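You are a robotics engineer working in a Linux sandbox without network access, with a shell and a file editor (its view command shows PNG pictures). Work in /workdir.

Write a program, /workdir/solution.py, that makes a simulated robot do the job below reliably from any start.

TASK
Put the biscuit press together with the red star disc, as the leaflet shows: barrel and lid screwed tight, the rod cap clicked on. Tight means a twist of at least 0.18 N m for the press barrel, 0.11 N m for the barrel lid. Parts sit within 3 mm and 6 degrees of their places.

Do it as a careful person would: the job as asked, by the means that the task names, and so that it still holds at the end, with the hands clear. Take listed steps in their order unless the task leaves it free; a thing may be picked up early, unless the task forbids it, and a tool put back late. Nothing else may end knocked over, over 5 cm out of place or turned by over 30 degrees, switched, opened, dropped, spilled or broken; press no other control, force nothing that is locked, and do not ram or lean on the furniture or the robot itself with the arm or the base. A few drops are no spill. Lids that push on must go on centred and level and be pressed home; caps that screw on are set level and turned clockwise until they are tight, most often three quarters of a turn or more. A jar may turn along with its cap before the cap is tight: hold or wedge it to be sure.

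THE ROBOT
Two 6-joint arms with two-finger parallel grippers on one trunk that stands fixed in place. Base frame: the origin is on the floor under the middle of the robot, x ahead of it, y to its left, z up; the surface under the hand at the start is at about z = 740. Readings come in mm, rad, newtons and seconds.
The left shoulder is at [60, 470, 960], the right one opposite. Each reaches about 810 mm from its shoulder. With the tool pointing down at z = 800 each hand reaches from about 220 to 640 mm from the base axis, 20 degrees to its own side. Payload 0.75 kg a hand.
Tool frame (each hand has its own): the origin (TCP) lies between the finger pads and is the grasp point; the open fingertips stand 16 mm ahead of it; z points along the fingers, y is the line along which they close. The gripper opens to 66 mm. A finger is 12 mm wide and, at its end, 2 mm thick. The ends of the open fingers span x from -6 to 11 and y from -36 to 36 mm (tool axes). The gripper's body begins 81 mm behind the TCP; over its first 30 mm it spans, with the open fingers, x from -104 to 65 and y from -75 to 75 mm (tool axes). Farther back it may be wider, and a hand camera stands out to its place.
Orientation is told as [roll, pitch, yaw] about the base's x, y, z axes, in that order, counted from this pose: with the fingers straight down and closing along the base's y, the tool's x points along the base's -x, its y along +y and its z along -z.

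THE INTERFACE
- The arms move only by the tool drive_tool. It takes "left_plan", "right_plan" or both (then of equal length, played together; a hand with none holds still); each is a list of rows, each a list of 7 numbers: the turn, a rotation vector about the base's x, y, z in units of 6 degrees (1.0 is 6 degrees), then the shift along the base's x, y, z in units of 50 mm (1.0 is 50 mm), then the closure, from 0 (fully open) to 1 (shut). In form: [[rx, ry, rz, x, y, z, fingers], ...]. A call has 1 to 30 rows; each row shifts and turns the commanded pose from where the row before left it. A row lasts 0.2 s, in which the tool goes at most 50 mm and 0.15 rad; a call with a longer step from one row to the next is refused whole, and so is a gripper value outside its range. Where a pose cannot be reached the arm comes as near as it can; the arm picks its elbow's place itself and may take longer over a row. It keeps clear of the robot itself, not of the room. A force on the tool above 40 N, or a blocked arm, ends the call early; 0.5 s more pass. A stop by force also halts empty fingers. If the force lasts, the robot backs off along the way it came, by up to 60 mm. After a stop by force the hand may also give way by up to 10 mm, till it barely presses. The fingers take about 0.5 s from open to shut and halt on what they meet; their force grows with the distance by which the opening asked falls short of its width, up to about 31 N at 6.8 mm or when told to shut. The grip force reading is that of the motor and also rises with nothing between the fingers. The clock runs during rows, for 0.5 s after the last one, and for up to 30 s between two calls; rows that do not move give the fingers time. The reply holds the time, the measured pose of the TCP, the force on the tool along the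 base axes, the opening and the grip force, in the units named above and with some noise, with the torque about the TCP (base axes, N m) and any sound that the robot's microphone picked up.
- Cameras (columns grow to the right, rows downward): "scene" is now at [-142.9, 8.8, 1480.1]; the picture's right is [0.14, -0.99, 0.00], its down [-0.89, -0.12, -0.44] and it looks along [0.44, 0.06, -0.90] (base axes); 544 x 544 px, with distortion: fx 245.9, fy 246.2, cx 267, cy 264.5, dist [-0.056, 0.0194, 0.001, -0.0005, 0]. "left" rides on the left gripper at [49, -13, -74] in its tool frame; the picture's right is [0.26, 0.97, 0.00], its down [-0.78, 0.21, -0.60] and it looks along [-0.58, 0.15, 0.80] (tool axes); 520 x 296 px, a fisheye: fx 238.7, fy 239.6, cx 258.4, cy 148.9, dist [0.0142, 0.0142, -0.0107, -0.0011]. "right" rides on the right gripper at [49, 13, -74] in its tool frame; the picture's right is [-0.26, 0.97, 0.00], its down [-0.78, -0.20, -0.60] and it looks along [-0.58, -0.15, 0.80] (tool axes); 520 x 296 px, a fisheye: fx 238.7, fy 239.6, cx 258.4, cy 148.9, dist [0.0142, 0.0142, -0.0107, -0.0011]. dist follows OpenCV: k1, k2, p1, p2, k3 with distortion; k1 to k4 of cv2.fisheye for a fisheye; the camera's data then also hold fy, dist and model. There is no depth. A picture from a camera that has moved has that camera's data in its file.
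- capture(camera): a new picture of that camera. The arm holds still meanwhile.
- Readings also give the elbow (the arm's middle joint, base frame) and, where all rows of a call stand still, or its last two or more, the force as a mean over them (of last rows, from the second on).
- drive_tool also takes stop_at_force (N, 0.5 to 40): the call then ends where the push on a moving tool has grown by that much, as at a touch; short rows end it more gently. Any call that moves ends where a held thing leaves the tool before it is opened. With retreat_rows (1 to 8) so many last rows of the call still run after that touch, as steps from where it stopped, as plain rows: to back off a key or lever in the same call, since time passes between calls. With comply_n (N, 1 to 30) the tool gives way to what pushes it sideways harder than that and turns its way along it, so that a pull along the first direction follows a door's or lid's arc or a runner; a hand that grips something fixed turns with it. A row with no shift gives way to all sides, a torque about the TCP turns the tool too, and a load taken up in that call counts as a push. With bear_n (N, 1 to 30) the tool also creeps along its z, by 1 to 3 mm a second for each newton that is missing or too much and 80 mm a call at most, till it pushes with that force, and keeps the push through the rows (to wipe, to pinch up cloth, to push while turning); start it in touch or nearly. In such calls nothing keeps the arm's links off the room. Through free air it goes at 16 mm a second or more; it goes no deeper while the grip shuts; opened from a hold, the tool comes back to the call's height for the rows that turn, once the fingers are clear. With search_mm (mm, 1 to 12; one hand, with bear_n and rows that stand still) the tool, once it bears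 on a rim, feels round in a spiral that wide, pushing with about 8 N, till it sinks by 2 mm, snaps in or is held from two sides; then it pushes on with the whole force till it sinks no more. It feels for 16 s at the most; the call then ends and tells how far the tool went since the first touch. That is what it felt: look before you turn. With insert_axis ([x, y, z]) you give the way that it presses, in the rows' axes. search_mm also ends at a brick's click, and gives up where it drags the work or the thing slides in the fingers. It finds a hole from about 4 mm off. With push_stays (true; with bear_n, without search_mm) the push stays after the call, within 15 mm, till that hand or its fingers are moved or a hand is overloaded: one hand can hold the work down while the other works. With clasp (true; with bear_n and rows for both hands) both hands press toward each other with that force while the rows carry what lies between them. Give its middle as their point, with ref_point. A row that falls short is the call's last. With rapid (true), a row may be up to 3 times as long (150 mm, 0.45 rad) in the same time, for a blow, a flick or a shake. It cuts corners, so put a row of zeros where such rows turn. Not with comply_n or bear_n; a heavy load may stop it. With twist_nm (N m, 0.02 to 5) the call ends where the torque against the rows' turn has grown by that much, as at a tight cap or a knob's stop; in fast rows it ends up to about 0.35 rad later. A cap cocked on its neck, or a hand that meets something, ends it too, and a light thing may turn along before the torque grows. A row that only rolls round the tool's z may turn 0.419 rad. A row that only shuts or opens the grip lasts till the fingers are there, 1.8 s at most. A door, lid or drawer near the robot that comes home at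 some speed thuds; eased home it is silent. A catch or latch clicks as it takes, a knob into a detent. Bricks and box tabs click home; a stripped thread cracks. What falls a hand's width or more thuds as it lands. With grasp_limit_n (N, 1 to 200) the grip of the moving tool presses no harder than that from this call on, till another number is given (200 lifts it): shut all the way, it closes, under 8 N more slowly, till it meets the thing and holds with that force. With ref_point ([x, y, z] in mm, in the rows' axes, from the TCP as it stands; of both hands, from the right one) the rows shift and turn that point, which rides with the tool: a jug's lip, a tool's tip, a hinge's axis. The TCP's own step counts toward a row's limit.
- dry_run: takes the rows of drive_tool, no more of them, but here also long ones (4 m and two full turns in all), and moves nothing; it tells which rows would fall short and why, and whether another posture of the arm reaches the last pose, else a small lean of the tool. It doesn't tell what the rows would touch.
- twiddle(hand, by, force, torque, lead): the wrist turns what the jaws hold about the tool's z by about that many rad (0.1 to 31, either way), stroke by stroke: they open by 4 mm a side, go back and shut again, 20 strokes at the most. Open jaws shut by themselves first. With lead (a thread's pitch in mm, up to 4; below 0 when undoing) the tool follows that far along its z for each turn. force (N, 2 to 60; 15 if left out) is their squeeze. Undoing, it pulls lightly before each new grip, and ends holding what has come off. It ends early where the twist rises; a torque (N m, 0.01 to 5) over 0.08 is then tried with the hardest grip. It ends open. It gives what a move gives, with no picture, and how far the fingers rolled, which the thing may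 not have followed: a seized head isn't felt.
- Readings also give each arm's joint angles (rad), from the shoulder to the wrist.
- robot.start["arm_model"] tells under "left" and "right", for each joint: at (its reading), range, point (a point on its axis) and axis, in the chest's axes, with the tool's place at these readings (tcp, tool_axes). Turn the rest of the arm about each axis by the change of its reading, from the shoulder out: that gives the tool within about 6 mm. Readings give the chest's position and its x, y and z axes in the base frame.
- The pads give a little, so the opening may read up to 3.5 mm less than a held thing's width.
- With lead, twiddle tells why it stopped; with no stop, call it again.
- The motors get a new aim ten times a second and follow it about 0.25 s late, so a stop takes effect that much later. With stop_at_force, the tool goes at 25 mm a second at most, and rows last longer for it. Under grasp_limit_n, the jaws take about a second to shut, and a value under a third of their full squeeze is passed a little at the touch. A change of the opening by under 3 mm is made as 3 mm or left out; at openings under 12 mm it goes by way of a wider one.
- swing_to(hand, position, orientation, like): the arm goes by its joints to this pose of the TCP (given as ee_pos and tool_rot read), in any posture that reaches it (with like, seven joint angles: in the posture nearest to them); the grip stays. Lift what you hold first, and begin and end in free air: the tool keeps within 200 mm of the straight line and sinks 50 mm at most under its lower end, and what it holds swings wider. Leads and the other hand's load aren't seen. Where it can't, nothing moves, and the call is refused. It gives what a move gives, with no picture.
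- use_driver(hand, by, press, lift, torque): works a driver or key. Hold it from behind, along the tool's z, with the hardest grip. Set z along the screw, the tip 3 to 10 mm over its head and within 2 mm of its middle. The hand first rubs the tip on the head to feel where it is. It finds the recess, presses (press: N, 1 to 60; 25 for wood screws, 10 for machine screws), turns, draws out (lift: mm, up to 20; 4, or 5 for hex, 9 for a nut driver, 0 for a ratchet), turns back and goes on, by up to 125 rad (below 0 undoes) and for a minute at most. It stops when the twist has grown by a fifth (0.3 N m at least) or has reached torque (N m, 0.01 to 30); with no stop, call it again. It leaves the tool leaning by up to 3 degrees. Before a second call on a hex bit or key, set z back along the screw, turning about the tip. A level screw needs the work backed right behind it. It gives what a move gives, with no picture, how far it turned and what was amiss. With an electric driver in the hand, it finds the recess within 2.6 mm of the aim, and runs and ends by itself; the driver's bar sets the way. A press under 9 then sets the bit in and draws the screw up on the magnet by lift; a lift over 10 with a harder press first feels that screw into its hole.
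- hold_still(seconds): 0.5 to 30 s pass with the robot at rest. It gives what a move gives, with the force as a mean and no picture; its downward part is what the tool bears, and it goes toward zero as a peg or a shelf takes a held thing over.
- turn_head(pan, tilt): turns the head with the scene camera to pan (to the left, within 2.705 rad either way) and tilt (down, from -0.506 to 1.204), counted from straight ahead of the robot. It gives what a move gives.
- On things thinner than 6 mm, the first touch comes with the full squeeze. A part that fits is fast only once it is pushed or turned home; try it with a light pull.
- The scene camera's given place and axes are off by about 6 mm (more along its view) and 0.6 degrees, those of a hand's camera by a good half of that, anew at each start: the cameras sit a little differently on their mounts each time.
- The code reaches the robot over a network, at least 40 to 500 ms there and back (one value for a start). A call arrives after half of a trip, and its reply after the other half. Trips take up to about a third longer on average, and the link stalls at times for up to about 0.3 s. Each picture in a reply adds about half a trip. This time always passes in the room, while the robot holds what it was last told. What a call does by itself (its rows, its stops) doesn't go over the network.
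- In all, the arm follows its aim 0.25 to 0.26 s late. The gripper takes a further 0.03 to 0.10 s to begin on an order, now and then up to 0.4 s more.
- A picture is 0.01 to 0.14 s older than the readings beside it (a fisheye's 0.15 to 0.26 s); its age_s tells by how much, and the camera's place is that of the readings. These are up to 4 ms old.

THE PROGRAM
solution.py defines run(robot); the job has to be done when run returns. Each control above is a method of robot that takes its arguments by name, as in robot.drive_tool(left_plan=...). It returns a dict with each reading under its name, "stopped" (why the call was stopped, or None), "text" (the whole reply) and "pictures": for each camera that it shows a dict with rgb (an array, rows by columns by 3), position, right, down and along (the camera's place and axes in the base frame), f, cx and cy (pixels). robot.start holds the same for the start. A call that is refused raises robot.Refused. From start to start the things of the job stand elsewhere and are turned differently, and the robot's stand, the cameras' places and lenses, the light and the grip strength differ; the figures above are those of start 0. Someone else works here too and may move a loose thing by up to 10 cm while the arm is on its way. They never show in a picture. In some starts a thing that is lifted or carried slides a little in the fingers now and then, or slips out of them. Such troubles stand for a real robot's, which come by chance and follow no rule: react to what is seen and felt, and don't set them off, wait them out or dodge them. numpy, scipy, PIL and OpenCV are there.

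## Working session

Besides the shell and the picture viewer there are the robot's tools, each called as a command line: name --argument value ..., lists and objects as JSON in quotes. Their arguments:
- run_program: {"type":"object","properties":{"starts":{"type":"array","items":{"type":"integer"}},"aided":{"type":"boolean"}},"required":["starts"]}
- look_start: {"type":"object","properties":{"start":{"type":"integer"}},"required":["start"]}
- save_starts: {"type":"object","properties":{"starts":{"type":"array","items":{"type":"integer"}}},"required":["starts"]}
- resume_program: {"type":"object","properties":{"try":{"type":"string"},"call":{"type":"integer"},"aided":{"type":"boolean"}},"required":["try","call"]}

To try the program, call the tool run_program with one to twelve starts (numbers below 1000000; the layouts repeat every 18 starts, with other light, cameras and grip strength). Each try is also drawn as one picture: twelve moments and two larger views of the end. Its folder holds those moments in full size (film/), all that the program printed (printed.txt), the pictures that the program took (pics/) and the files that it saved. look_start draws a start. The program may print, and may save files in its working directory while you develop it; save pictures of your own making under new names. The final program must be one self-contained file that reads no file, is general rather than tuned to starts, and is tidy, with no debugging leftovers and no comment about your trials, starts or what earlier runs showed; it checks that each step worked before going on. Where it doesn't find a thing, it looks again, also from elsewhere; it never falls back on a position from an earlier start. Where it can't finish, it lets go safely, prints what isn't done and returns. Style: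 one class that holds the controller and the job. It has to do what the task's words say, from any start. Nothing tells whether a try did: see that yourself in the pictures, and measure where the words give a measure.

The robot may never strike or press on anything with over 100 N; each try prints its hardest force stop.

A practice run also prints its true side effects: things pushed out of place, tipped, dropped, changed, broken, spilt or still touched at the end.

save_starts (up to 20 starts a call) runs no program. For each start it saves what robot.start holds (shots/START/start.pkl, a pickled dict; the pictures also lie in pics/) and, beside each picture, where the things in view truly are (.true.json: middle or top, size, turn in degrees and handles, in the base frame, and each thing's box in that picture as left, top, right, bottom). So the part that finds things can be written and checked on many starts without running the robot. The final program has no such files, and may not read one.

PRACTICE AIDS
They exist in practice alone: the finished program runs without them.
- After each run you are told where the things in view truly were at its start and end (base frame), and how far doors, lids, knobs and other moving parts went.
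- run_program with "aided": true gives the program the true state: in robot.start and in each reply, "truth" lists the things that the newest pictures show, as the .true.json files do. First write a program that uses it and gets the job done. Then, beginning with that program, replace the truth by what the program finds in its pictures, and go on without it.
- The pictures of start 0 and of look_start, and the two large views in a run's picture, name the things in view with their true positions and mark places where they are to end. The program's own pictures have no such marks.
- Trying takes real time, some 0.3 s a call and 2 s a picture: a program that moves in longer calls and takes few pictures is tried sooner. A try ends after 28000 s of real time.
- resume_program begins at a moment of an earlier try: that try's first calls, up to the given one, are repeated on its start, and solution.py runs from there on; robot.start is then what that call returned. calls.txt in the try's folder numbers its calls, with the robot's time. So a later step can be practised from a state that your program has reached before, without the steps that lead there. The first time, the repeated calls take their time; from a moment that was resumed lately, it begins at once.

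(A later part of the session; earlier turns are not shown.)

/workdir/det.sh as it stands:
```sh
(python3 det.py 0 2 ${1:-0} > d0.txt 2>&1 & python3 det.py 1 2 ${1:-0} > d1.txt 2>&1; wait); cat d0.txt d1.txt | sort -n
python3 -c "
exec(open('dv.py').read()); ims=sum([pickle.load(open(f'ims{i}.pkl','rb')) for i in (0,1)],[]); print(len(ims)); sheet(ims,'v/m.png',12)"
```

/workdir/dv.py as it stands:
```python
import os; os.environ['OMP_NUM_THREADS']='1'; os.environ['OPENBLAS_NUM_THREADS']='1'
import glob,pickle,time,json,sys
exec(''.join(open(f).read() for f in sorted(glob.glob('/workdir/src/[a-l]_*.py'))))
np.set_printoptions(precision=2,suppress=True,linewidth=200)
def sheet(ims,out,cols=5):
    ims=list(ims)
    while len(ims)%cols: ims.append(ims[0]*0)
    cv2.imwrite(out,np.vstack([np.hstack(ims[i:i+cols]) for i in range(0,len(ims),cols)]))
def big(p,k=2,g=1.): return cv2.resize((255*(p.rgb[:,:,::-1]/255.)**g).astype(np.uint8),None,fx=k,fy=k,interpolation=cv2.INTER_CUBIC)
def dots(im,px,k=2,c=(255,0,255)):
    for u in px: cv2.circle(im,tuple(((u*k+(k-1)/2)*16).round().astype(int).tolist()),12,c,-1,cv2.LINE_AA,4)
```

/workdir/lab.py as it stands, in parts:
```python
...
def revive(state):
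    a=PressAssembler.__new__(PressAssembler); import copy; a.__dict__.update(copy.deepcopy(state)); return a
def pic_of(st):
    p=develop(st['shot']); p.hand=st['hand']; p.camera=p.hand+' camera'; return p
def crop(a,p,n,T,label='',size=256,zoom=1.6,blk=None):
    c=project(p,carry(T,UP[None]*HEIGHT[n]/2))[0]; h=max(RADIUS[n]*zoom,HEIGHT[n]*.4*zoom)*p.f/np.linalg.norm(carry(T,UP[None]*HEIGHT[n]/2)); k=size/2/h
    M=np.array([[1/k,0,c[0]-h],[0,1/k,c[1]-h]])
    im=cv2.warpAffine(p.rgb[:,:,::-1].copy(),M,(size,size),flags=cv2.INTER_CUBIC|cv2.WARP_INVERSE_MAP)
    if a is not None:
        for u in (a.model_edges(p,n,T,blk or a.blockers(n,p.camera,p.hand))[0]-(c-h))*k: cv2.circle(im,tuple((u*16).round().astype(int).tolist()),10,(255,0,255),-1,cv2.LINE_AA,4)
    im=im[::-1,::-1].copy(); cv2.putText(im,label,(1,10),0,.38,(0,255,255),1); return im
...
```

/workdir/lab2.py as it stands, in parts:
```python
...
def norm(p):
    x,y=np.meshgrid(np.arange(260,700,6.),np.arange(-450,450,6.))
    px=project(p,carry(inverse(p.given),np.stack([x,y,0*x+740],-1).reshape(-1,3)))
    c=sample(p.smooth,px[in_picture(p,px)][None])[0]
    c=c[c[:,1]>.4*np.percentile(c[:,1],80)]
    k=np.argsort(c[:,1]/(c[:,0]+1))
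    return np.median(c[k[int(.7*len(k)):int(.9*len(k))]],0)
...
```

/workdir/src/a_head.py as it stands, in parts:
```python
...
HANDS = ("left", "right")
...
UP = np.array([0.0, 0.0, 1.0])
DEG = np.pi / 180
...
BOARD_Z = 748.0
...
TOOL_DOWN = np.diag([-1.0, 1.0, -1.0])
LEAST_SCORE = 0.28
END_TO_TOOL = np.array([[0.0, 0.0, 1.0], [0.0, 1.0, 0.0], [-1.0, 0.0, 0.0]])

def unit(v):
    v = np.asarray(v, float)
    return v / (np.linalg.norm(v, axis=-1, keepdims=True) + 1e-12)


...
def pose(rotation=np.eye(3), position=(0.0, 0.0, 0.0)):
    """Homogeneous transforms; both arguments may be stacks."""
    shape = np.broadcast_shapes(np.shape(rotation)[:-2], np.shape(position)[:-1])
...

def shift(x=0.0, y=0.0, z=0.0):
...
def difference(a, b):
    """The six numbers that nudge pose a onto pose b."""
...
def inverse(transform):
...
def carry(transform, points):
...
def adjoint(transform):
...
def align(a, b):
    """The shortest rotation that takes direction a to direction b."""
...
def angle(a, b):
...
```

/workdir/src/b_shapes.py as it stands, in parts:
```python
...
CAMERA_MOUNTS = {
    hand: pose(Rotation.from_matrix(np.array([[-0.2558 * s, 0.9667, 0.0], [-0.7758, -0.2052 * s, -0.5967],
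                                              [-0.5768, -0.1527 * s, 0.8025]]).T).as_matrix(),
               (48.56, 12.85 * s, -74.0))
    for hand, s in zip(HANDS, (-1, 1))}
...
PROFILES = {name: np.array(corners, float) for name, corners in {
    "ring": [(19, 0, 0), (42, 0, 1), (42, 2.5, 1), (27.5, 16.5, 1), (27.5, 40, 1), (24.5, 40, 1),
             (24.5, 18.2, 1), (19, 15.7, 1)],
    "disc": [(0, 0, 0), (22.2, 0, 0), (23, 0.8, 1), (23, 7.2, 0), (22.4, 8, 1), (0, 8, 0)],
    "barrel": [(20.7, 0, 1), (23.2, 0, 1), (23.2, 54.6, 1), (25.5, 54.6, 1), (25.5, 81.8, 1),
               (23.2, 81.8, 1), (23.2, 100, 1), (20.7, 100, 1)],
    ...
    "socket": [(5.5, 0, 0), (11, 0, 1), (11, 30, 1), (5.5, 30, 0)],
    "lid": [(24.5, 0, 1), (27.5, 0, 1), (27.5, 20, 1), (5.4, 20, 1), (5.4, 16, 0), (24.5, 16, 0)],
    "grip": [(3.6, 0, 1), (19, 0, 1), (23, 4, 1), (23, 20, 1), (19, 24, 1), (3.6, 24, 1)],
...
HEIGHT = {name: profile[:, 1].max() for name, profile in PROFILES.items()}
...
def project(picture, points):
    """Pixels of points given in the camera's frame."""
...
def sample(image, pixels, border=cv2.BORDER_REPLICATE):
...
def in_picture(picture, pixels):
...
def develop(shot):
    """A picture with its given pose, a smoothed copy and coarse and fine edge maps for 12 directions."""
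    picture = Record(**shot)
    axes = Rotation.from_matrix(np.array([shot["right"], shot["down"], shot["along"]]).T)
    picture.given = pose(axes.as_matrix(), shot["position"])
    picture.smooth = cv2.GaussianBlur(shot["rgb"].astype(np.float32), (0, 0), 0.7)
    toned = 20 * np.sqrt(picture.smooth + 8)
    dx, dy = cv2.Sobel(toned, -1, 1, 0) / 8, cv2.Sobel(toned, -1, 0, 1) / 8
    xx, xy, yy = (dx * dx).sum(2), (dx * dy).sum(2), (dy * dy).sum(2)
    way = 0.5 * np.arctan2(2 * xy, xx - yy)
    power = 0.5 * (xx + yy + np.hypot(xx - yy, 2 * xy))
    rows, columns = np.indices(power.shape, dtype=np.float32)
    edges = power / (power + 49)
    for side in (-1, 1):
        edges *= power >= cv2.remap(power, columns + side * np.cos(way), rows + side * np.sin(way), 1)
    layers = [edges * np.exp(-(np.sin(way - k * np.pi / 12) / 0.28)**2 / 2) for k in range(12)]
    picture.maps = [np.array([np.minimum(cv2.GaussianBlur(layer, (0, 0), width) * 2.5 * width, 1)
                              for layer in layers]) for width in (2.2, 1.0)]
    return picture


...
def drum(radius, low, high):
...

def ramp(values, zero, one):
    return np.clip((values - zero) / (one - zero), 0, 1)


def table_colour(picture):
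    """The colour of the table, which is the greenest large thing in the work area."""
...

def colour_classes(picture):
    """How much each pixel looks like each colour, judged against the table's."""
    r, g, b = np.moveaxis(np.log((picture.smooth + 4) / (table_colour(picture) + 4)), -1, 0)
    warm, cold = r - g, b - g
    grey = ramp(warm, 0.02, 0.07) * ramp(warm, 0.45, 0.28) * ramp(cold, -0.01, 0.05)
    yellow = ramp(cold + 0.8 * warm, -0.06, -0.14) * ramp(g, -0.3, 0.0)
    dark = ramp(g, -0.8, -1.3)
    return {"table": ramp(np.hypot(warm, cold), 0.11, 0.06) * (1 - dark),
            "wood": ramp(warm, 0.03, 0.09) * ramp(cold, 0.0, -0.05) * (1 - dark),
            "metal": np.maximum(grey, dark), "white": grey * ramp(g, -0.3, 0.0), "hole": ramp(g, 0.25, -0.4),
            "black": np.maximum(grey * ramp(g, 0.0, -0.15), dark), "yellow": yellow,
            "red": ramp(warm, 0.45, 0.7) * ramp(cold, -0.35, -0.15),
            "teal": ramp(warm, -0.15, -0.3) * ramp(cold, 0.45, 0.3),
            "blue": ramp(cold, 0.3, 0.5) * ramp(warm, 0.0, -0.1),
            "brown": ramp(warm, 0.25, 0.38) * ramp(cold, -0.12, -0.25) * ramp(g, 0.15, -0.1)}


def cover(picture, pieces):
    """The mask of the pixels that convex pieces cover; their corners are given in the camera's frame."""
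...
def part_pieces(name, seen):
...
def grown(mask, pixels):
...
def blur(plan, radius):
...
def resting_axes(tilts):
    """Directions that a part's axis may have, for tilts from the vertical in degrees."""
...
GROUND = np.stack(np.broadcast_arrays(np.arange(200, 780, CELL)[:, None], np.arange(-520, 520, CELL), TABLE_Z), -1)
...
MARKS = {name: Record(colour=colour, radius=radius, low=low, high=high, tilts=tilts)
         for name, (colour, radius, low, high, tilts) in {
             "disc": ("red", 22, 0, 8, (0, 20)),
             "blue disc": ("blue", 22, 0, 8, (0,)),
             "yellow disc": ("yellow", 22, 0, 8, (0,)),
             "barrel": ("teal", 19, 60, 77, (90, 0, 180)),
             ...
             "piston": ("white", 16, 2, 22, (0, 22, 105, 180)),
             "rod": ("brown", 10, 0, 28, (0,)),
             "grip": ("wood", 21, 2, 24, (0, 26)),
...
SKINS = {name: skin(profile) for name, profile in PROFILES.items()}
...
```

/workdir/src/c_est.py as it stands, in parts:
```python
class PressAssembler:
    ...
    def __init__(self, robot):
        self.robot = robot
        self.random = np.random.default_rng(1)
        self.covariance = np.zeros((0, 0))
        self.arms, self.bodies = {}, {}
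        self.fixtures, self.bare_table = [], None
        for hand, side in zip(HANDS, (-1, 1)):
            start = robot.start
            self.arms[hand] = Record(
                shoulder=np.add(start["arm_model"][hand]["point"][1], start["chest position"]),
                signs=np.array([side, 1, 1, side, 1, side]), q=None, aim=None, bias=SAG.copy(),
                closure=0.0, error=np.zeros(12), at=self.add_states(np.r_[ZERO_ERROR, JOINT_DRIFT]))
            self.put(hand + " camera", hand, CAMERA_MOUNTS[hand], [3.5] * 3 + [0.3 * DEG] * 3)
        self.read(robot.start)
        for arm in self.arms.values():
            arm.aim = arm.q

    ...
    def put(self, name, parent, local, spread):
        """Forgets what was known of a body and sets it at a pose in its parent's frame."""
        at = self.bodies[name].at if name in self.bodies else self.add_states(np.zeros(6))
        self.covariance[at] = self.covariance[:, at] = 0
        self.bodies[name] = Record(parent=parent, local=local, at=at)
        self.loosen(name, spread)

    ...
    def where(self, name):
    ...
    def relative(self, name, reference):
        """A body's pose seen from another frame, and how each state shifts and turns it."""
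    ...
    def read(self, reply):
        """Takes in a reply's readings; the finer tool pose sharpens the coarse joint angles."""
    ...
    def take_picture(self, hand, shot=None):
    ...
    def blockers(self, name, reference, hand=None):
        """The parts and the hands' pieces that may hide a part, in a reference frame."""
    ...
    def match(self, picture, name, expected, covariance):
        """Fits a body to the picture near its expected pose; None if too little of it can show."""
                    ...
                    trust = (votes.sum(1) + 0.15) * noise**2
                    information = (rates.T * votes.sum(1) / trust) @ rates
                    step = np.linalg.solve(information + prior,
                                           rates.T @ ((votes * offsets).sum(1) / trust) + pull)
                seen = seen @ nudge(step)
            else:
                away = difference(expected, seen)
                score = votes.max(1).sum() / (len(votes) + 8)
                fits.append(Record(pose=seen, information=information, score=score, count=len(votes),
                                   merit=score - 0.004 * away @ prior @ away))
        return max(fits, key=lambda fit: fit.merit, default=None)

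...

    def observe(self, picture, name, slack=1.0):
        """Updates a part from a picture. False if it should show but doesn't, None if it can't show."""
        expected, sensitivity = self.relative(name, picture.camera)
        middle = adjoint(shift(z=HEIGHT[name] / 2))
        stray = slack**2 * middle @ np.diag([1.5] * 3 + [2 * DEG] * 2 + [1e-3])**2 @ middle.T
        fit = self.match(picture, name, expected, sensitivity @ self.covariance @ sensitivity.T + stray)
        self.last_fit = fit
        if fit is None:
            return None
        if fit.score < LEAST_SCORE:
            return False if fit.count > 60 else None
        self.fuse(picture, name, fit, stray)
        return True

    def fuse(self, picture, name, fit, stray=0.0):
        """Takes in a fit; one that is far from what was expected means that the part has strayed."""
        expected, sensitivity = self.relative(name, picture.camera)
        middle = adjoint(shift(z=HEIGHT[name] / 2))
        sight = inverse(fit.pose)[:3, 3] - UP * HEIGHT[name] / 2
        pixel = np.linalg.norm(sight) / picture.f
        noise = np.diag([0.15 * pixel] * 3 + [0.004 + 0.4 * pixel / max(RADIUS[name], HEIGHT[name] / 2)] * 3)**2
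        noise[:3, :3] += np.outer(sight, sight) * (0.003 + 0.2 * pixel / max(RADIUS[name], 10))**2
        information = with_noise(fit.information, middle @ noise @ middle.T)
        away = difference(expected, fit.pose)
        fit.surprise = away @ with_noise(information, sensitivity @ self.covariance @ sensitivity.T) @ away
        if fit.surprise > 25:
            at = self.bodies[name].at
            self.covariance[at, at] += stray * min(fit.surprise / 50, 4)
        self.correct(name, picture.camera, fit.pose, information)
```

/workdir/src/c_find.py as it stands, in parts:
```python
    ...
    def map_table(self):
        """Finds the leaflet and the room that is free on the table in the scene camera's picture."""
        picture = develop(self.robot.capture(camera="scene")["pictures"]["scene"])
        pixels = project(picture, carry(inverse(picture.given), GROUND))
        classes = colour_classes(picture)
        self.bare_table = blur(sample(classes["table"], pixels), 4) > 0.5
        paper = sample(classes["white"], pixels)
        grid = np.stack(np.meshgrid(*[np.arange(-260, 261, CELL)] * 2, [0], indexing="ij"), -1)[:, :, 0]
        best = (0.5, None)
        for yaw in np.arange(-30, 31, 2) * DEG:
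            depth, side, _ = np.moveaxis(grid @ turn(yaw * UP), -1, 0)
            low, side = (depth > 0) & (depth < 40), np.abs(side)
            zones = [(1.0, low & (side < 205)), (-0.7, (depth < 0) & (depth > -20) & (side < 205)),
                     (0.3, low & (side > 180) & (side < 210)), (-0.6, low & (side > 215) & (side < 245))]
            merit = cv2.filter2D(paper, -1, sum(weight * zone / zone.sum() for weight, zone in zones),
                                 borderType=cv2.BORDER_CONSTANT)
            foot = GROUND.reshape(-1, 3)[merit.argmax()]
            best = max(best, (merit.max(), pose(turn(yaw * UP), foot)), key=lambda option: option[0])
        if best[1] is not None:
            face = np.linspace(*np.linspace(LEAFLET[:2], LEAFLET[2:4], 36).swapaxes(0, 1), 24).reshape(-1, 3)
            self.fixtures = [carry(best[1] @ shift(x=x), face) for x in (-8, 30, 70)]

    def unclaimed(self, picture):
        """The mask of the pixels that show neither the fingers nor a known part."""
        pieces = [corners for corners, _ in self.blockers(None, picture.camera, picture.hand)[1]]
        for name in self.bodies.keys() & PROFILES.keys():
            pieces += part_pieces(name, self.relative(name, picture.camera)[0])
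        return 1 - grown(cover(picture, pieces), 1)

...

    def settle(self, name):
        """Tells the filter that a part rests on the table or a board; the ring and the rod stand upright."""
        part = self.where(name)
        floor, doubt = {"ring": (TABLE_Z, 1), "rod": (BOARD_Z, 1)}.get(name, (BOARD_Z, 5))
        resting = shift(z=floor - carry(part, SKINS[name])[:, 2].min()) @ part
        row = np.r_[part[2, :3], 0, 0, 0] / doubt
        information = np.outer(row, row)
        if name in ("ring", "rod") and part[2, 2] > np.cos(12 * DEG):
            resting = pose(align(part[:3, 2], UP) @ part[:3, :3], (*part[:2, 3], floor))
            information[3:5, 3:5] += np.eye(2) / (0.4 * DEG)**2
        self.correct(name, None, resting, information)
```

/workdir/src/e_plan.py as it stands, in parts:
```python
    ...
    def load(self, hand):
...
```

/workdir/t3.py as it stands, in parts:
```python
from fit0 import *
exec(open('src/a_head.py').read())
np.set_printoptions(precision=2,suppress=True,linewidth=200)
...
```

View /workdir/v/m.png

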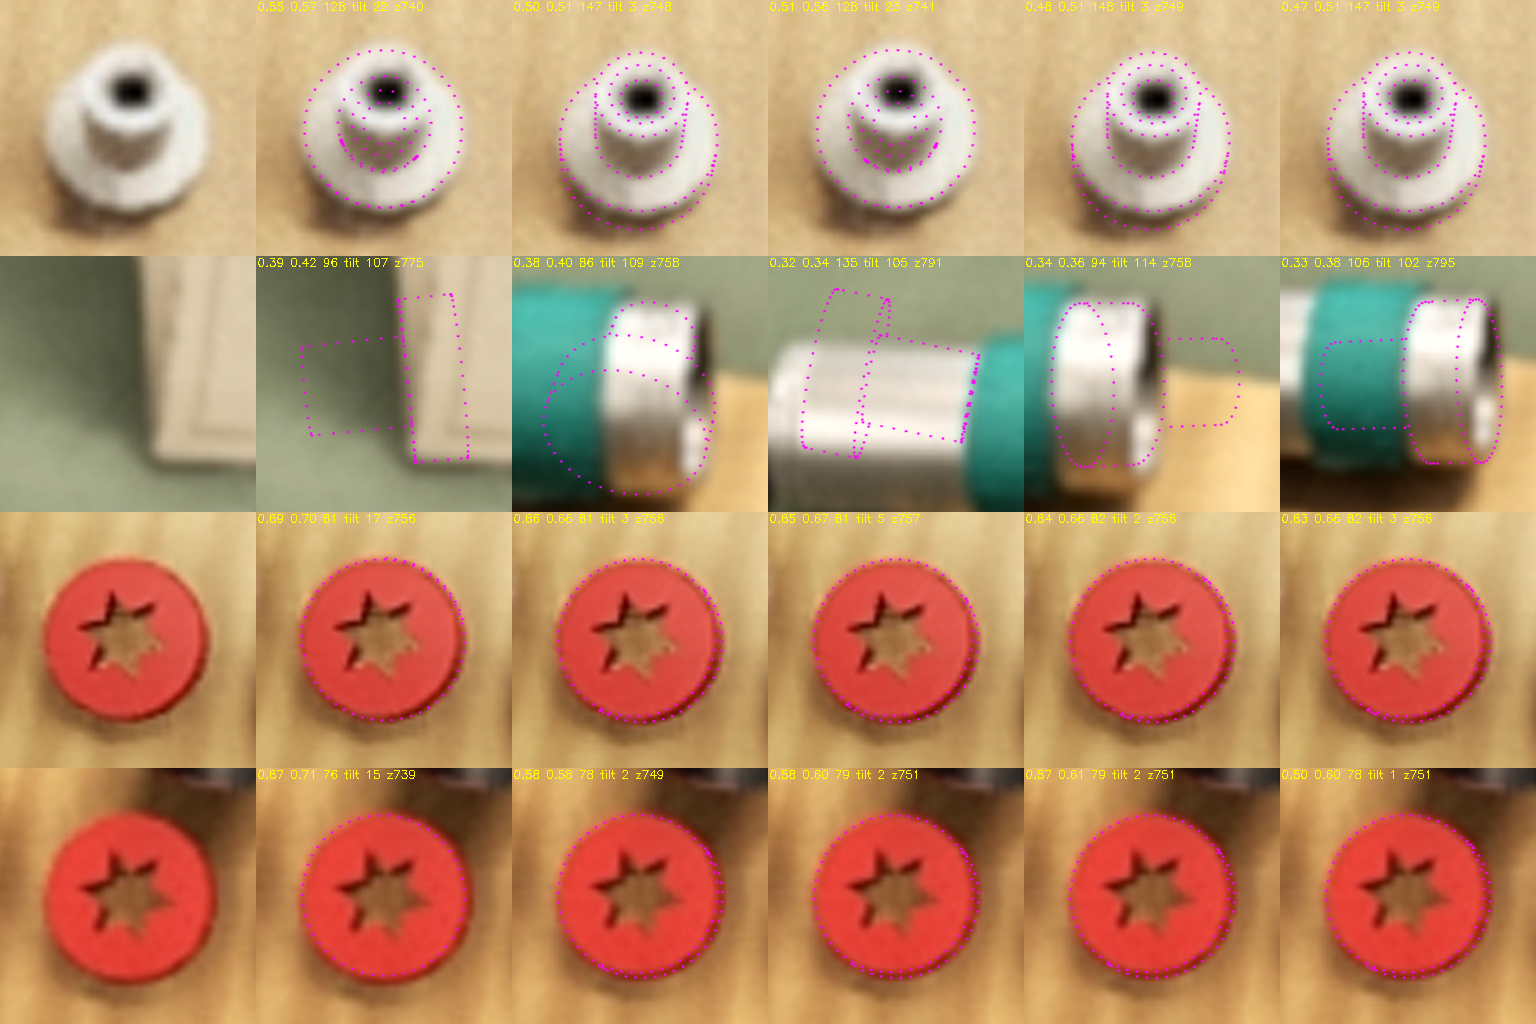

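```bash
cd /workdir; python3 - <<'EOF'
s=open('src/b_shapes.py').read()
s=s.replace('''    layers = [edges *''','''    picture.edges = edges
    layers = [edges *''')
s=s.replace('''def colour_classes(picture):''','''def colour_classes(picture, table):''').replace("(table_colour(picture) + 4)","(table + 4)")
s=s.replace('''    "lid": [(24.5''','''    "racked rod": [(0, 0, 0), (11, 0, 1), (11, 30, 1), (5, 30, 0), (5, 125.5, 1), (3.3, 125.5, 1), (3.3, 159, 1),
                   (0, 159, 0)],
    "lid": [(24.5''')
s=s.replace('"rod": ("brown"','"racked rod": ("brown"').replace('''("red", 22, 0, 8, (0, 20))''','''("red", 22, 0, 8, (0,))''')
open('src/b_shapes.py','w').write(s)
s=open('src/c_find.py').read()
s=s.replace("classes = colour_classes(picture)","classes = colour_classes(picture, table_colour(picture))")
s=s.replace('''        if best[1] is not None:
''','''        if best[1] is not None:
            depth, side, _ = np.moveaxis(carry(inverse(best[1]), GROUND), -1, 0)
            self.open_ground = (depth < 30) | (np.abs(side) > 200)
''')
old=s[s.index('    def unclaimed'):s.index('    def settle')]
s=s.replace(old,'''    def unclaimed(self, picture, name):
        """The mask of the pixels that show neither a hand nor another part."""
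        pieces = [corners for corners, _ in self.blockers(name, picture.camera, picture.hand)[1]]
        for other in (self.bodies.keys() & PROFILES.keys()) - {name}:
            pieces += part_pieces(other, self.relative(other, picture.camera)[0])
        return 1 - grown(cover(picture, pieces), 1)

    def candidates(self, picture, free, name):
        """Points on the sight lines to the patches that may be a part's mark, the likeliest first."""
        mark, classes, points = MARKS[name], picture.classes, GROUND + 18 * UP
        pixels = project(picture, carry(inverse(self.where(picture.camera)), points))
        colour, radius, around = mark.colour, mark.radius, classes["table"] + classes["wood"]
        if name == "grip":
            colour, radius, around = "hole", 4, 0.45 * classes["wood"]
        patch, around = (sample(plan * free.astype(np.float32), pixels, cv2.BORDER_CONSTANT)
                         for plan in (classes[colour], around))
        response = blur(patch, 0.55 * radius) - blur(patch, 1.3 * radius)
        response *= ramp(blur(around, 2 * radius), 0.15, 0.4) * self.open_ground * in_picture(picture, pixels)
        peaks = (response > 0.08) & (response == cv2.dilate(response, np.ones((9, 9))))
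        return points[peaks][np.argsort(-response[peaks])[:4]]

    def evidence(self, picture, free, name, fit):
        """How well a fit and the picture explain each other; nothing if the colours are wrong."""
        if fit is None or fit.merit < 0.35:
            return 0
        mark, classes = MARKS[name], picture.classes
        patch = cover(picture, [carry(fit.pose, drum(mark.radius, mark.low, mark.high))]) > 0
        whole = cover(picture, part_pieces(name, fit.pose))
        around = grown(whole, 5) > grown(whole, 2)
        own, ground = classes[mark.colour], classes["table"] + classes["wood"]
        inside = in_picture(picture, project(picture, carry(fit.pose, SKINS[name]))).mean()
        if (inside < 0.8 or free[whole > 0].mean() < 0.75 or ground[around].mean() < 0.33
                or (own * free)[patch].mean() < (0.28 if name == "barrel" else 0.55)
                or name == "cap" and own[around].mean() > 0.25):
            return 0
        drawn = np.zeros_like(whole)
        drawn[tuple(fit.pixels.round().astype(int).T[::-1])] = 1
        edges = picture.edges * grown(whole, 2) * free
        explained = (edges * grown(drawn, 1)).sum() / edges.sum()
        upright = (self.where(picture.camera) @ fit.pose)[2, 2] > np.cos(10 * DEG)
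        return (fit.merit + 0.04 * upright) * fit.count / (fit.count + 30) * (0.4 + explained)

    def detect(self, picture, name, least=LEAST_EVIDENCE):
        """Looks all over a picture for a part that lies loose, in any way that it may lie."""
        mark, camera, free = MARKS[name], self.where(picture.camera), self.unclaimed(picture, name)
        if picture.hand not in self.table_colours:
            self.table_colours[picture.hand] = table_colour(picture)
        picture.classes = colour_classes(picture, self.table_colours[picture.hand])
        height = mark.high if name == "grip" else (mark.low + mark.high) / 2
        pivot = adjoint(shift(z=height))
        spread = pivot @ np.diag([5] * 3 + [(3 if len(mark.tilts) == 1 else 8) * DEG] * 2 + [1e-3])**2 @ pivot.T
        best = None
        for point in self.candidates(picture, free, name):
            ray = unit(point - camera[:3, 3])
            for axis in resting_axes(mark.tilts):
                guess = pose(align(UP, axis)) @ shift(z=-height)
                rise = BOARD_Z - carry(guess, SKINS[name])[:, 2].min() - camera[2, 3]
                guess = shift(*(camera[:3, 3] + ray * rise / ray[2])) @ guess
                along = np.r_[ray @ guess[:3, :3], 0, 0, 0]
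                fit = self.match(picture, name, inverse(camera) @ guess, spread + 12**2 * np.outer(along, along))
                evidence = self.evidence(picture, free, name, fit)
                if evidence > least:
                    best, least = fit, evidence
            if best and least > SURE_EVIDENCE:
                break
        self.last_fit = best
        if best:
            self.enter(picture, name, best)
            self.bodies[name].evidence = least
        return best is not None

    def enter(self, picture, name, fit):
        """Takes in a part that was detected, afresh unless it lies as it was thought to."""
        found = self.where(picture.camera) @ fit.pose
        if name in self.bodies and self.bodies[name].parent is None:
            known = self.where(name)
            if np.linalg.norm((found - known)[:3, 3]) < 40 and angle(found[:3, 2], known[:3, 2]) < 12 * DEG:
                spin = pose(align(known[:3, 2], found[:3, 2]) @ known[:3, :3], found[:3, 3])
                change = adjoint(inverse(found) @ spin)
                fit.pose, fit.information = fit.pose @ inverse(found) @ spin, change.T @ fit.information @ change
                return self.fuse(picture, name, fit, np.diag([8] * 3 + [5 * DEG] * 2 + [0])**2)
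        self.put(name, None, found, [60] * 3 + [30 * DEG] * 2 + [1e-3])
        self.fuse(picture, name, fit)
        self.settle(name)

    def scan(self, picture, names):
        """Checks the named parts in a picture, and looks for better places for those in doubt."""
        for name in names:
            if name in self.bodies and self.observe(picture, name) is False:
                self.bodies[name].evidence *= 0.8
        for name in names:
            evidence = self.bodies[name].evidence if name in self.bodies else 0
            if evidence < SURE_EVIDENCE:
                self.detect(picture, name, max(evidence, LEAST_EVIDENCE))

''')
s=s.replace('"rod": (BOARD_Z, 1)','"racked rod": (BOARD_Z, 1)').replace('''name in ("ring", "rod") and''','''len(MARKS[name].tilts) == 1 and''').replace('''(*part[:2, 3], floor))
            information[3:5, 3:5] += np.eye(2) / (0.4 * DEG)**2''','''(*part[:2, 3], floor))
            information[3:5, 3:5] += np.eye(2) / (0.4 * doubt * DEG)**2''')
s=s.replace('''.get(name, (BOARD_Z, 5))''','''.get(name, (BOARD_Z + 5 * ("disc" in name), 5))''')
open('src/c_find.py','w').write(s)
s=open('src/c_est.py').read()
s=s.replace("self.fixtures, self.bare_table = [], None","self.fixtures, self.bare_table, self.open_ground, self.table_colours = [], None, True, {}")
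s=s.replace("count=len(votes),\n","count=len(votes), pixels=pixels,\n").replace("local=local, at=at)","local=local, at=at, evidence=0)")
open('src/c_est.py','w').write(s)
s=open('src/a_head.py').read()
s=s.replace("LEAST_SCORE = 0.28\n","LEAST_SCORE, LEAST_EVIDENCE, SURE_EVIDENCE = 0.28, 0.3, 0.55\n")
open('src/a_head.py','w').write(s)
EOF
cat > det.py <<'EOF'
exec(open('lab.py').read().split("if __name__")[0])
TN={'blue disc':'blue','yellow disc':'yellow','racked rod':'rod'}
ims=[]
for d in sorted(glob.glob('runs/00[89]_start*'))[int(sys.argv[1])::int(sys.argv[2])]:
    t0=time.time()
    L=pickle.load(open(d+'/log.pkl','rb')); truth=L['states'][-1]['truth']; S=pickle.load(open(d+'/scene.pkl','rb'))
    a=revive(L['states'][2]['state']); a.table_colours={}; a.robot=Record(capture=lambda camera:S); a.map_table()
    line=f"{int(d[-2:])-18}"; found={}; det=a.detect
    def detect(p,n,least):
        if det(p,n,least):
            ev=a.bodies[n].evidence; found[n]=(i,ev); t=truth.get(TN.get(n,n)); T=a.where(n)
            if np.linalg.norm(carry(T,UP[None]*HEIGHT[n]/2)[0]-t['centre'])>70 or abs(angle(T[:3,2],UP)/DEG-t['tilt'])>15 or ev<float(sys.argv[3]):
                ims.append(crop(a,p,n,a.last_fit.pose,f"{int(d[-2:])-18} {n[:4]} {a.last_fit.merit:.2f} {ev:.2f}",128,2.2))
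    a.detect=detect
    for i in (2,5,3,6):
        st=L['states'][i]; p=pic_of(st)
        for h in HANDS: a.arms[h].q=st['state']['arms'][h].q
        a.scan(p,MARKS)
    for n in MARKS:
        t=truth.get(TN.get(n,n))
        if n not in a.bodies: line+=f' | {n} MISSING'; continue
        T=a.where(n); c=carry(T,UP[None]*HEIGHT[n]/2)[0]; e=np.linalg.norm(c-t['centre']); et=angle(T[:3,2],UP)/DEG-t['tilt']
        line+=f" | {n[:4]}{found[n][0]} {found[n][1]:.2f} {e:.0f},{et:.0f}"+('!!' if e>35 or abs(et)>10 else '')
    print(line,round(time.time()-t0),flush=True)
pickle.dump(ims,open(f'ims{sys.argv[1]}.pkl','wb'))
EOF
bash det.sh 0.36
```

```text
0 | disc2 0.52 15,1 | blue2 0.59 17,1 | yell2 0.52 14,3 | barr3 0.49 19,-0 | lid3 0.74 8,2 | ring MISSING | pist2 0.72 15,-3 | rack5 0.70 6,0 | grip2 0.50 5,2 | cap2 0.62 6,3 20
1 | disc3 0.53 7,1 | blue3 0.57 9,0 | yell2 0.42 6,3 | barr2 0.55 8,2 | lid MISSING | ring3 0.62 5,0 | pist2 0.60 7,-0 | rack5 0.67 5,0 | grip5 0.56 5,7 | cap5 0.60 7,1 13
2 | disc3 0.49 17,2 | blue2 0.52 14,2 | yell3 0.38 18,3 | barr3 0.48 16,2 | lid5 0.81 27,2 | ring3 0.42 11,0 | pist2 0.59 13,-4 | rack5 0.69 22,1 | grip5 0.60 22,1 | cap5 0.46 31,-6 25
3 | disc2 0.50 10,2 | blue2 0.54 11,0 | yell2 0.62 10,2 | barr3 0.48 10,-1 | lid5 0.79 9,1 | ring5 0.57 9,0 | pist2 0.77 10,1 | rack5 0.70 7,0 | grip MISSING | cap5 0.63 9,2 19
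4 | disc2 0.47 7,0 | blue3 0.53 7,1 | yell5 0.40 10,3 | barr2 0.46 15,4 | lid3 0.60 14,1 | ring6 0.65 12,0 | pist3 0.57 8,0 | rack5 0.61 19,0 | grip6 0.50 15,-3 | cap6 0.55 17,1 39
5 | disc2 0.43 8,2 | blue2 0.52 7,1 | yell5 0.37 335,3!! | barr2 0.50 8,3 | lid MISSING | ring6 0.65 10,1 | pist2 0.65 9,1 | rack5 0.58 16,2 | grip5 0.59 10,1 | cap5 0.66 7,3 16
6 | disc2 0.43 12,3 | blue3 0.55 10,2 | yell2 0.33 13,4 | barr2 0.45 11,1 | lid3 0.78 14,1 | ring2 0.61 14,0 | pist2 0.74 11,2 | rack5 0.79 20,0 | grip5 0.76 17,4 | cap6 0.61 18,3 27
7 | disc2 0.48 4,1 | blue2 0.55 5,2 | yell2 0.54 4,2 | barr2 0.53 7,-0 | lid3 0.69 7,-1 | ring5 0.55 6,0 | pist2 0.67 4,13!! | rack5 0.83 10,0 | grip6 0.56 9,-0 | cap5 0.59 9,3 24
8 | disc2 0.44 9,1 | blue2 0.53 10,1 | yell2 0.49 8,3 | barr3 0.38 11,-4 | lid3 0.72 6,2 | ring5 0.61 5,0 | pist2 0.62 8,23!! | rack5 0.77 3,0 | grip5 0.67 7,6 | cap6 0.49 5,3 21
9 | disc2 0.49 6,1 | blue2 0.46 8,1 | yell2 0.50 6,3 | barr2 0.55 7,-0 | lid5 0.85 5,1 | ring2 0.70 5,0 | pist2 0.68 5,-2 | rack5 0.78 7,0 | grip5 0.66 6,3 | cap5 0.59 8,3 16
10 | disc3 0.42 7,2 | blue2 0.51 7,1 | yell2 0.31 11,5 | barr2 0.42 14,-2 | lid5 0.79 15,3 | ring MISSING | pist2 0.52 12,-5 | rack5 0.74 15,0 | grip5 0.44 14,-5 | cap5 0.60 14,2 44
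11 | disc2 0.45 4,2 | blue2 0.53 8,2 | yell2 0.51 4,2 | barr2 0.51 8,1 | lid6 0.81 6,2 | ring6 0.63 4,0 | pist2 0.63 6,19!! | rack5 0.75 8,0 | grip5 0.65 8,3 | cap5 0.31 6,98!! 30
12 | disc2 0.48 5,0 | blue2 0.61 4,1 | yell2 0.58 4,2 | barr2 0.53 5,2 | lid3 0.79 6,1 | ring2 0.74 3,0 | pist3 0.73 6,2 | rack5 0.77 8,0 | grip5 0.59 7,5 | cap5 0.60 5,4 25
13 | disc3 0.46 4,3 | blue3 0.54 3,1 | yell2 0.50 9,5 | barr3 0.35 6,2 | lid5 0.88 6,0 | ring3 0.57 5,0 | pist2 0.69 4,-3 | rack5 0.71 6,0 | grip5 0.59 8,2 | cap5 0.31 13,5 26
14 | disc2 0.47 42,3!! | blue2 0.60 42,4!! | yell2 0.52 43,4!! | barr2 0.41 36,2!! | lid3 0.69 80,6!! | ring3 0.64 53,1!! | pist2 0.71 35,5!! | rack5 0.59 82,6!! | grip6 0.48 75,-5!! | cap6 0.53 88,6!! 32
15 | disc2 0.40 14,3 | blue2 0.51 5,1 | yell2 0.44 7,13!! | barr2 0.50 1,-3 | lid3 0.70 23,-1 | ring6 0.68 25,4 | pist2 0.64 3,-1 | rack5 0.79 13,3 | grip5 0.66 21,10!! | cap5 0.60 17,7 26
16 | disc2 0.49 12,1 | blue2 0.59 12,1 | yell2 0.65 12,3 | barr2 0.35 17,-3 | lid3 0.72 16,1 | ring5 0.61 13,0 | pist2 0.76 13,1 | rack5 0.79 14,0 | grip5 0.65 11,0 | cap5 0.64 15,4 14
17 | disc2 0.39 10,2 | blue3 0.56 10,0 | yell2 0.55 13,5 | barr2 0.50 11,5 | lid5 0.83 11,2 | ring2 0.55 9,1 | pist2 0.61 13,-3 | rack5 0.74 10,0 | grip6 0.63 7,3 | cap5 0.66 10,3 22
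19
```

```bash
cd /workdir; sed -i 's/yellow = ramp(cold + 0.8 \* warm, -0.06, -0.14)/yellow = ramp(cold + 0.8 * np.abs(warm), -0.06, -0.14)/' src/b_shapes.py
cat > dbg.py <<'EOF'
exec(open('lab.py').read().split("if __name__")[0])
TN={'blue disc':'blue','yellow disc':'yellow','racked rod':'rod'}
d=glob.glob(f'runs/00[89]_start{18+int(sys.argv[1])}')[0]
L=pickle.load(open(d+'/log.pkl','rb')); truth=L['states'][-1]['truth']; S=pickle.load(open(d+'/scene.pkl','rb'))
a=revive(L['states'][2]['state']); a.table_colours={}; a.robot=Record(capture=lambda camera:S); a.map_table()
print([difference(CAMERA_MOUNTS[h],a.bodies[h+' camera'].local)*(1,1,1,57,57,57) for h in HANDS])
fuse=a.fuse; settle=a.settle; ims=[]
def show(n,w):
    T=a.where(n); t=truth[TN.get(n,n)]
    print(i,w,n,carry(T,UP[None]*HEIGHT[n]/2)[0]-t['centre'],round(angle(T[:3,2],UP)/DEG-t['tilt']),a.arms[p.hand].error[:6]/DEG)
def f2(p,n,fit,*x):
    fuse(p,n,fit,*x); show(n,f'fuse {fit.score:.2f}/{fit.count} s{fit.surprise:.0f}'); ims.append(crop(a,p,n,fit.pose,f'{i} {n}',128))
def s2(n): settle(n); show(n,'   settle')
a.fuse,a.settle=f2,s2
for i in (2,5,3,6):
    st=L['states'][i]; p=pic_of(st)
    for h in HANDS: a.arms[h].q=st['state']['arms'][h].q
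    a.scan(p,MARKS)
sheet(ims,'v/m.png',12)
EOF
python3 dbg.py 14
```

```text
[array([-2.09, -2.23, -0.86, -0.11,  0.1 ,  0.22]), array([ 5.46, -2.34,  3.89,  0.08, -0.01, -0.07])]
2 fuse 0.60/81 s0 disc [ 7.27 -1.    1.84] 1 [ 0.  0.  0.  0. -0.  0.]
2    settle disc [ 6.04  3.58 -1.84] 0 [-0.    0.23  0.28  0.29  0.11 -0.03]
2 fuse 0.77/79 s0 blue disc [ 3.18  4.66 -1.9 ] 3 [-0.    0.23  0.28  0.29  0.11 -0.03]
2    settle blue disc [-2.25  6.78 -2.47] 1 [ 0.    0.29  0.35 -0.01  0.69 -0.02]
2 fuse 0.72/74 s0 yellow disc [  5.24   6.29 -12.05] 10 [ 0.    0.29  0.35 -0.01  0.69 -0.02]
2    settle yellow disc [-6.87  4.71 -5.7 ] 3 [ 0.04  0.06  0.1  -1.22  2.   -0.  ]
2 fuse 0.49/236 s0 barrel [-11.94  12.14  -3.01] -2 [ 0.04  0.06  0.1  -1.22  2.   -0.  ]
2    settle barrel [-11.63  12.44   0.27] -2 [ 0.03  0.    0.03 -0.96  2.09 -0.05]
2 fuse 0.59/142 s0 piston [-7.92 10.39 -0.67] 2 [ 0.03  0.    0.03 -0.96  2.09 -0.05]
2    settle piston [-7.91 10.17  0.26] 2 [ 0.03 -0.02  0.01 -0.94  2.07 -0.05]
2 fuse 0.46/112 s0 grip [5.5  9.51 0.52] 13 [ 0.03 -0.02  0.01 -0.94  2.07 -0.05]
2    settle grip [ 6.09  6.28 10.19] 14 [ 0.08 -0.14 -0.12 -1.53  1.64 -0.02]
5 fuse 0.49/56 s22 yellow disc [  2.07 -10.06  -4.85] 4 [ 1.24 -0.16 -0.52  6.01 -2.78 -4.68]
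5 fuse 0.69/105 s0 lid [-18.14  77.44   8.72] 8 [ 1.24 -0.16 -0.52  6.01 -2.78 -4.68]
5    settle lid [-19.27  77.96   4.93] 8 [ 1.19 -0.   -0.37  6.42 -2.93 -4.48]
5 fuse 0.59/178 s0 racked rod [-5.06 65.7  -7.71] 8 [ 1.19 -0.   -0.37  6.42 -2.93 -4.48]
5    settle racked rod [ 7.49 55.45  3.51] 1 [ 2.34 -0.2  -2.01  2.28 -0.78 -3.7 ]
5 fuse 0.57/57 s0 cap [ 9.91 54.34  7.87] 3 [ 2.34 -0.2  -2.01  2.28 -0.78 -3.7 ]
5    settle cap [12.69 53.75  1.7 ] 3 [ 2.33 -0.15 -1.95  2.35 -0.89 -3.71]
3 fuse 0.60/47 s9 disc [ -4.45 -18.46  -0.89] 2 [-0.46  0.79 -0.98 -2.23  0.88  3.76]
3 fuse 0.75/78 s1 blue disc [ -0.82 -14.03  -4.37] 1 [-0.35  0.73 -0.78 -1.88  0.69  3.78]
3 fuse 0.64/33 s2 yellow disc [ -2.53 -16.8  -12.7 ] 5 [-0.41  0.8  -0.73 -1.9   0.66  3.74]
3 fuse 0.48/213 s2 barrel [  6.3  -19.62  -3.63] -2 [-0.44  0.96 -0.91 -1.47  0.32  4.01]
3 fuse 0.60/149 s3 piston [ -0.4  -16.42  -0.3 ] 1 [-0.09  0.79 -0.94 -1.82  0.76  3.82]
3 fuse 0.50/110 s3 grip [ -9.   -16.03  11.26] 15 [-0.19  0.89 -1.35 -2.08  1.38  3.57]
3 fuse 0.61/245 s0 ring [ -7.29 -18.15   3.26] 2 [-0.19  0.89 -1.35 -2.08  1.38  3.57]
3    settle ring [ -7.73 -18.15   0.18] 0 [-0.36  1.08 -1.39 -1.85  1.41  3.59]
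3 fuse 0.47/114 s0 grip [-18.94   5.68  20.91] -12 [-0.36  1.08 -1.39 -1.85  1.41  3.59]
3    settle grip [-17.53   0.18  13.73] -12 [-0.45  1.18 -1.39 -1.7   1.39  3.61]
6 fuse 0.46/56 s13 yellow disc [ -1.07 -15.82 -11.32] 5 [ 5.16 -0.21 -2.75  2.57 -0.74  0.35]
6 fuse 0.66/84 s7 lid [-15.9   77.63  12.34] 5 [ 5.23  0.05 -2.69  2.45 -1.14  0.27]
6 fuse 0.62/178 s16 racked rod [-1.27 69.09  1.48] 2 [ 5.25  0.55 -2.96  2.17 -1.29 -0.12]
6 fuse 0.55/56 s25 cap [ 3.88 66.24  1.95] 3 [ 5.21  0.45 -2.84  2.09 -1.35 -0.17]
6 fuse 0.44/108 s0 grip [  34.64 -414.25   13.41] -5 [ 5.21  0.45 -2.84  2.09 -1.35 -0.17]
6    settle grip [  35.48 -416.7    11.08] -5 [ 5.21  0.45 -2.84  2.11 -1.34 -0.15]
6 fuse 0.57/60 s1 cap [ 3.12 66.23  2.47] 3 [ 5.2   0.46 -2.84  2.11 -1.34 -0.14]
```

```bash
cd /workdir; python3 - <<'EOF'
s=open('src/c_est.py').read()
old=s[s.index("    def observe("):s.index("    def fuse(")]
s=s.replace(old,'''    def track(self, picture, name, slack=1.0):
        """Fits a part near where it is thought to be."""
        expected, sensitivity = self.relative(name, picture.camera)
        self.last_fit = self.match(picture, name, expected, sensitivity @ self.covariance @ sensitivity.T + stray(name, slack))
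        return self.last_fit

    def observe(self, picture, name, slack=1.0):
        """Updates a part from a picture. False if it should show but doesn't, None if it can't show."""
        fit = self.track(picture, name, slack)
        if fit is None:
            return None
        if fit.score < LEAST_SCORE:
            return False if fit.count > 60 else None
        self.fuse(picture, name, fit, slack)
        return True

''').replace("fit, stray=0.0):","fit, slack=1.0):").replace("+= stray * min","+= stray(name, slack) * min")
open('src/c_est.py','w').write(s)
s=open('src/b_shapes.py').read()
s=s.replace('''def ramp(''','''def stray(name, slack):
    """The covariance of a small, unnoticed move of a part."""
    middle = adjoint(shift(z=HEIGHT[name] / 2))
    return slack**2 * middle @ np.diag([1.5] * 3 + [2 * DEG] * 2 + [1e-3])**2 @ middle.T


def ramp(''')
open('src/b_shapes.py','w').write(s)
s=open('src/c_find.py').read()
s=s.replace("fit, np.diag([8] * 3 + [5 * DEG] * 2 + [0])**2)","fit, 4.0)")
s=s.replace('''        if picture.hand not in self.table_colours:
            self.table_colours[picture.hand] = table_colour(picture)
        picture.classes = colour_classes(picture, self.table_colours[picture.hand])
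''','')
old=s[s.index('    def scan'):s.index('    def settle')]
s=s.replace(old,'''    def scan(self, hand, names):
        """Checks the named parts in a new picture, and looks for better places for those in doubt."""
        picture = self.take_picture(hand)
        if hand not in self.table_colours:
            self.table_colours[hand] = table_colour(picture)
        picture.classes = colour_classes(picture, self.table_colours[hand])
        for name in [name for name in names if name in self.bodies]:
            fit = self.track(picture, name)
            evidence = self.evidence(picture, self.unclaimed(picture, name), name, fit)
            if evidence > LEAST_EVIDENCE:
                self.fuse(picture, name, fit)
                self.bodies[name].evidence = max(evidence, self.bodies[name].evidence) + 0.05
        for name in names:
            evidence = self.bodies[name].evidence if name in self.bodies else 0
            if evidence < SURE_EVIDENCE:
                self.detect(picture, name, max(evidence, LEAST_EVIDENCE))
        return picture

''')
open('src/c_find.py','w').write(s)
for f in ('det.py','dbg.py'):
    s=open(f).read(); s=s.replace("a.scan(p,MARKS)","a.take_picture=lambda h:p; a.scan(p.hand,MARKS)"); open(f,'w').write(s)
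EOF
bash det.sh 0.0 | cut -c1-230
```

```text
0 | disc2 0.52 8,0 | blue2 0.59 10,1 | yell2 0.52 7,2 | barr3 0.54 9,-1 | lid3 0.76 3,1 | ring MISSING | pist2 0.72 7,-3 | rack5 0.70 5,0 | grip2 0.50 2,0 | cap2 0.62 1,3 24
1 | disc2 0.53 10,1 | blue2 0.53 12,0 | yell2 0.42 9,3 | barr2 0.55 12,2 | lid MISSING | ring3 0.61 9,0 | pist2 0.60 10,0 | rack5 0.67 5,0 | grip5 0.55 5,7 | cap5 0.60 6,1 11
2 | disc2 0.38 8,0 | blue2 0.52 9,1 | yell5 0.37 9,1 | barr2 0.47 11,2 | lid5 0.82 16,2 | ring3 0.42 13,0 | pist2 0.59 13,-5 | rack5 0.68 20,0 | grip5 0.60 17,3 | cap5 0.44 15,-5 30
3 | disc2 0.50 9,2 | blue2 0.54 10,0 | yell2 0.62 9,2 | barr3 0.50 9,-1 | lid5 0.79 10,2 | ring5 0.57 9,0 | pist2 0.77 9,1 | rack5 0.70 8,0 | grip MISSING | cap5 0.63 9,2 29
4 | disc2 0.47 8,0 | blue2 0.48 9,1 | yell5 0.40 11,3 | barr2 0.46 24,5 | lid3 0.59 16,1 | ring3 0.53 13,0 | pist2 0.53 11,0 | rack5 0.61 20,0 | grip5 0.47 15,-3 | cap5 0.50 18,1 44
5 | disc2 0.43 1,2 | blue2 0.52 3,1 | yell3 0.32 9,4 | barr2 0.50 7,3 | lid5 0.85 7,2 | ring3 0.52 3,0 | pist2 0.65 3,1 | rack5 0.67 7,0 | grip5 0.61 7,3 | cap5 0.67 7,2 14
6 | disc2 0.43 13,3 | blue2 0.51 12,2 | yell2 0.33 18,4 | barr2 0.45 14,2 | lid3 0.78 12,1 | ring2 0.62 11,0 | pist2 0.74 14,2 | rack5 0.77 13,0 | grip5 0.75 14,4 | cap5 0.50 14,4 27
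7 | disc2 0.48 8,0 | blue2 0.55 9,1 | yell2 0.54 7,2 | barr2 0.53 13,-1 | lid3 0.69 9,-1 | ring5 0.55 13,0 | pist2 0.67 7,16!! | rack5 0.83 15,0 | grip5 0.55 14,-1 | cap5 0.59 14,3 32
8 | disc2 0.44 11,1 | blue2 0.53 13,1 | yell2 0.49 10,3 | barr3 0.39 13,-4 | lid3 0.71 10,2 | ring2 0.43 11,0 | pist2 0.63 10,23!! | rack5 0.78 7,0 | grip5 0.68 9,6 | cap2 0.40 10,4 23
9 | disc2 0.49 12,1 | blue2 0.46 14,1 | yell2 0.50 12,3 | barr2 0.55 12,1 | lid5 0.85 13,0 | ring2 0.70 13,0 | pist2 0.68 11,-1 | rack5 0.77 14,0 | grip5 0.65 12,9 | cap5 0.59 15,3 18
10 | disc2 0.41 7,2 | blue2 0.51 8,1 | yell2 0.31 13,6 | barr2 0.42 12,-4 | lid5 0.79 10,3 | ring MISSING | pist2 0.53 13,-5 | rack5 0.74 11,0 | grip5 0.43 11,-3 | cap5 0.60 11,1 42
11 | disc2 0.45 5,2 | blue2 0.53 8,2 | yell2 0.48 4,1 | barr2 0.50 7,0 | lid3 0.48 4,1 | ring5 0.52 7,0 | pist2 0.59 5,21!! | rack5 0.75 5,0 | grip5 0.69 4,9 | cap5 0.31 2,90!! 25
12 | disc2 0.48 12,1 | blue2 0.61 13,1 | yell2 0.59 9,2 | barr2 0.53 12,1 | lid3 0.79 11,0 | ring2 0.74 7,0 | pist3 0.73 15,1 | rack5 0.76 9,0 | grip5 0.59 9,5 | cap2 0.46 7,4 21
13 | disc2 0.43 6,3 | blue2 0.51 5,1 | yell2 0.51 9,3 | barr2 0.34 6,1 | lid5 0.88 19,1 | ring3 0.56 15,0 | pist2 0.69 10,-3 | rack5 0.71 22,0 | grip5 0.62 20,2 | cap5 0.32 18,-78!! 36
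14 | disc2 0.47 2,1 | blue2 0.60 2,1 | yell2 0.53 6,3 | barr2 0.41 3,-1 | lid5 0.77 7,2 | ring5 0.60 4,0 | pist2 0.71 1,1 | rack5 0.68 10,0 | grip2 0.41 9,15!! | cap5 0.54 11,1 30
15 | disc2 0.40 10,1 | blue2 0.51 12,1 | yell2 0.44 8,3 | barr2 0.50 13,-1 | lid3 0.73 17,-0 | ring3 0.71 6,0 | pist2 0.64 16,-2 | rack5 0.79 8,0 | grip5 0.67 3,8 | cap5 0.60 8,4 26
16 | disc2 0.49 3,1 | blue2 0.59 3,1 | yell2 0.65 5,2 | barr2 0.35 4,-2 | lid3 0.75 7,1 | ring5 0.61 5,0 | pist2 0.76 3,1 | rack5 0.79 8,0 | grip2 0.52 7,1 | cap5 0.64 8,4 17
17 | disc2 0.39 5,2 | blue2 0.50 4,0 | yell2 0.55 7,4 | barr2 0.50 8,5 | lid5 0.81 9,2 | ring2 0.54 8,0 | pist2 0.62 9,-2 | rack5 0.74 10,0 | grip6 0.63 9,4 | cap5 0.66 11,2 26
12
```

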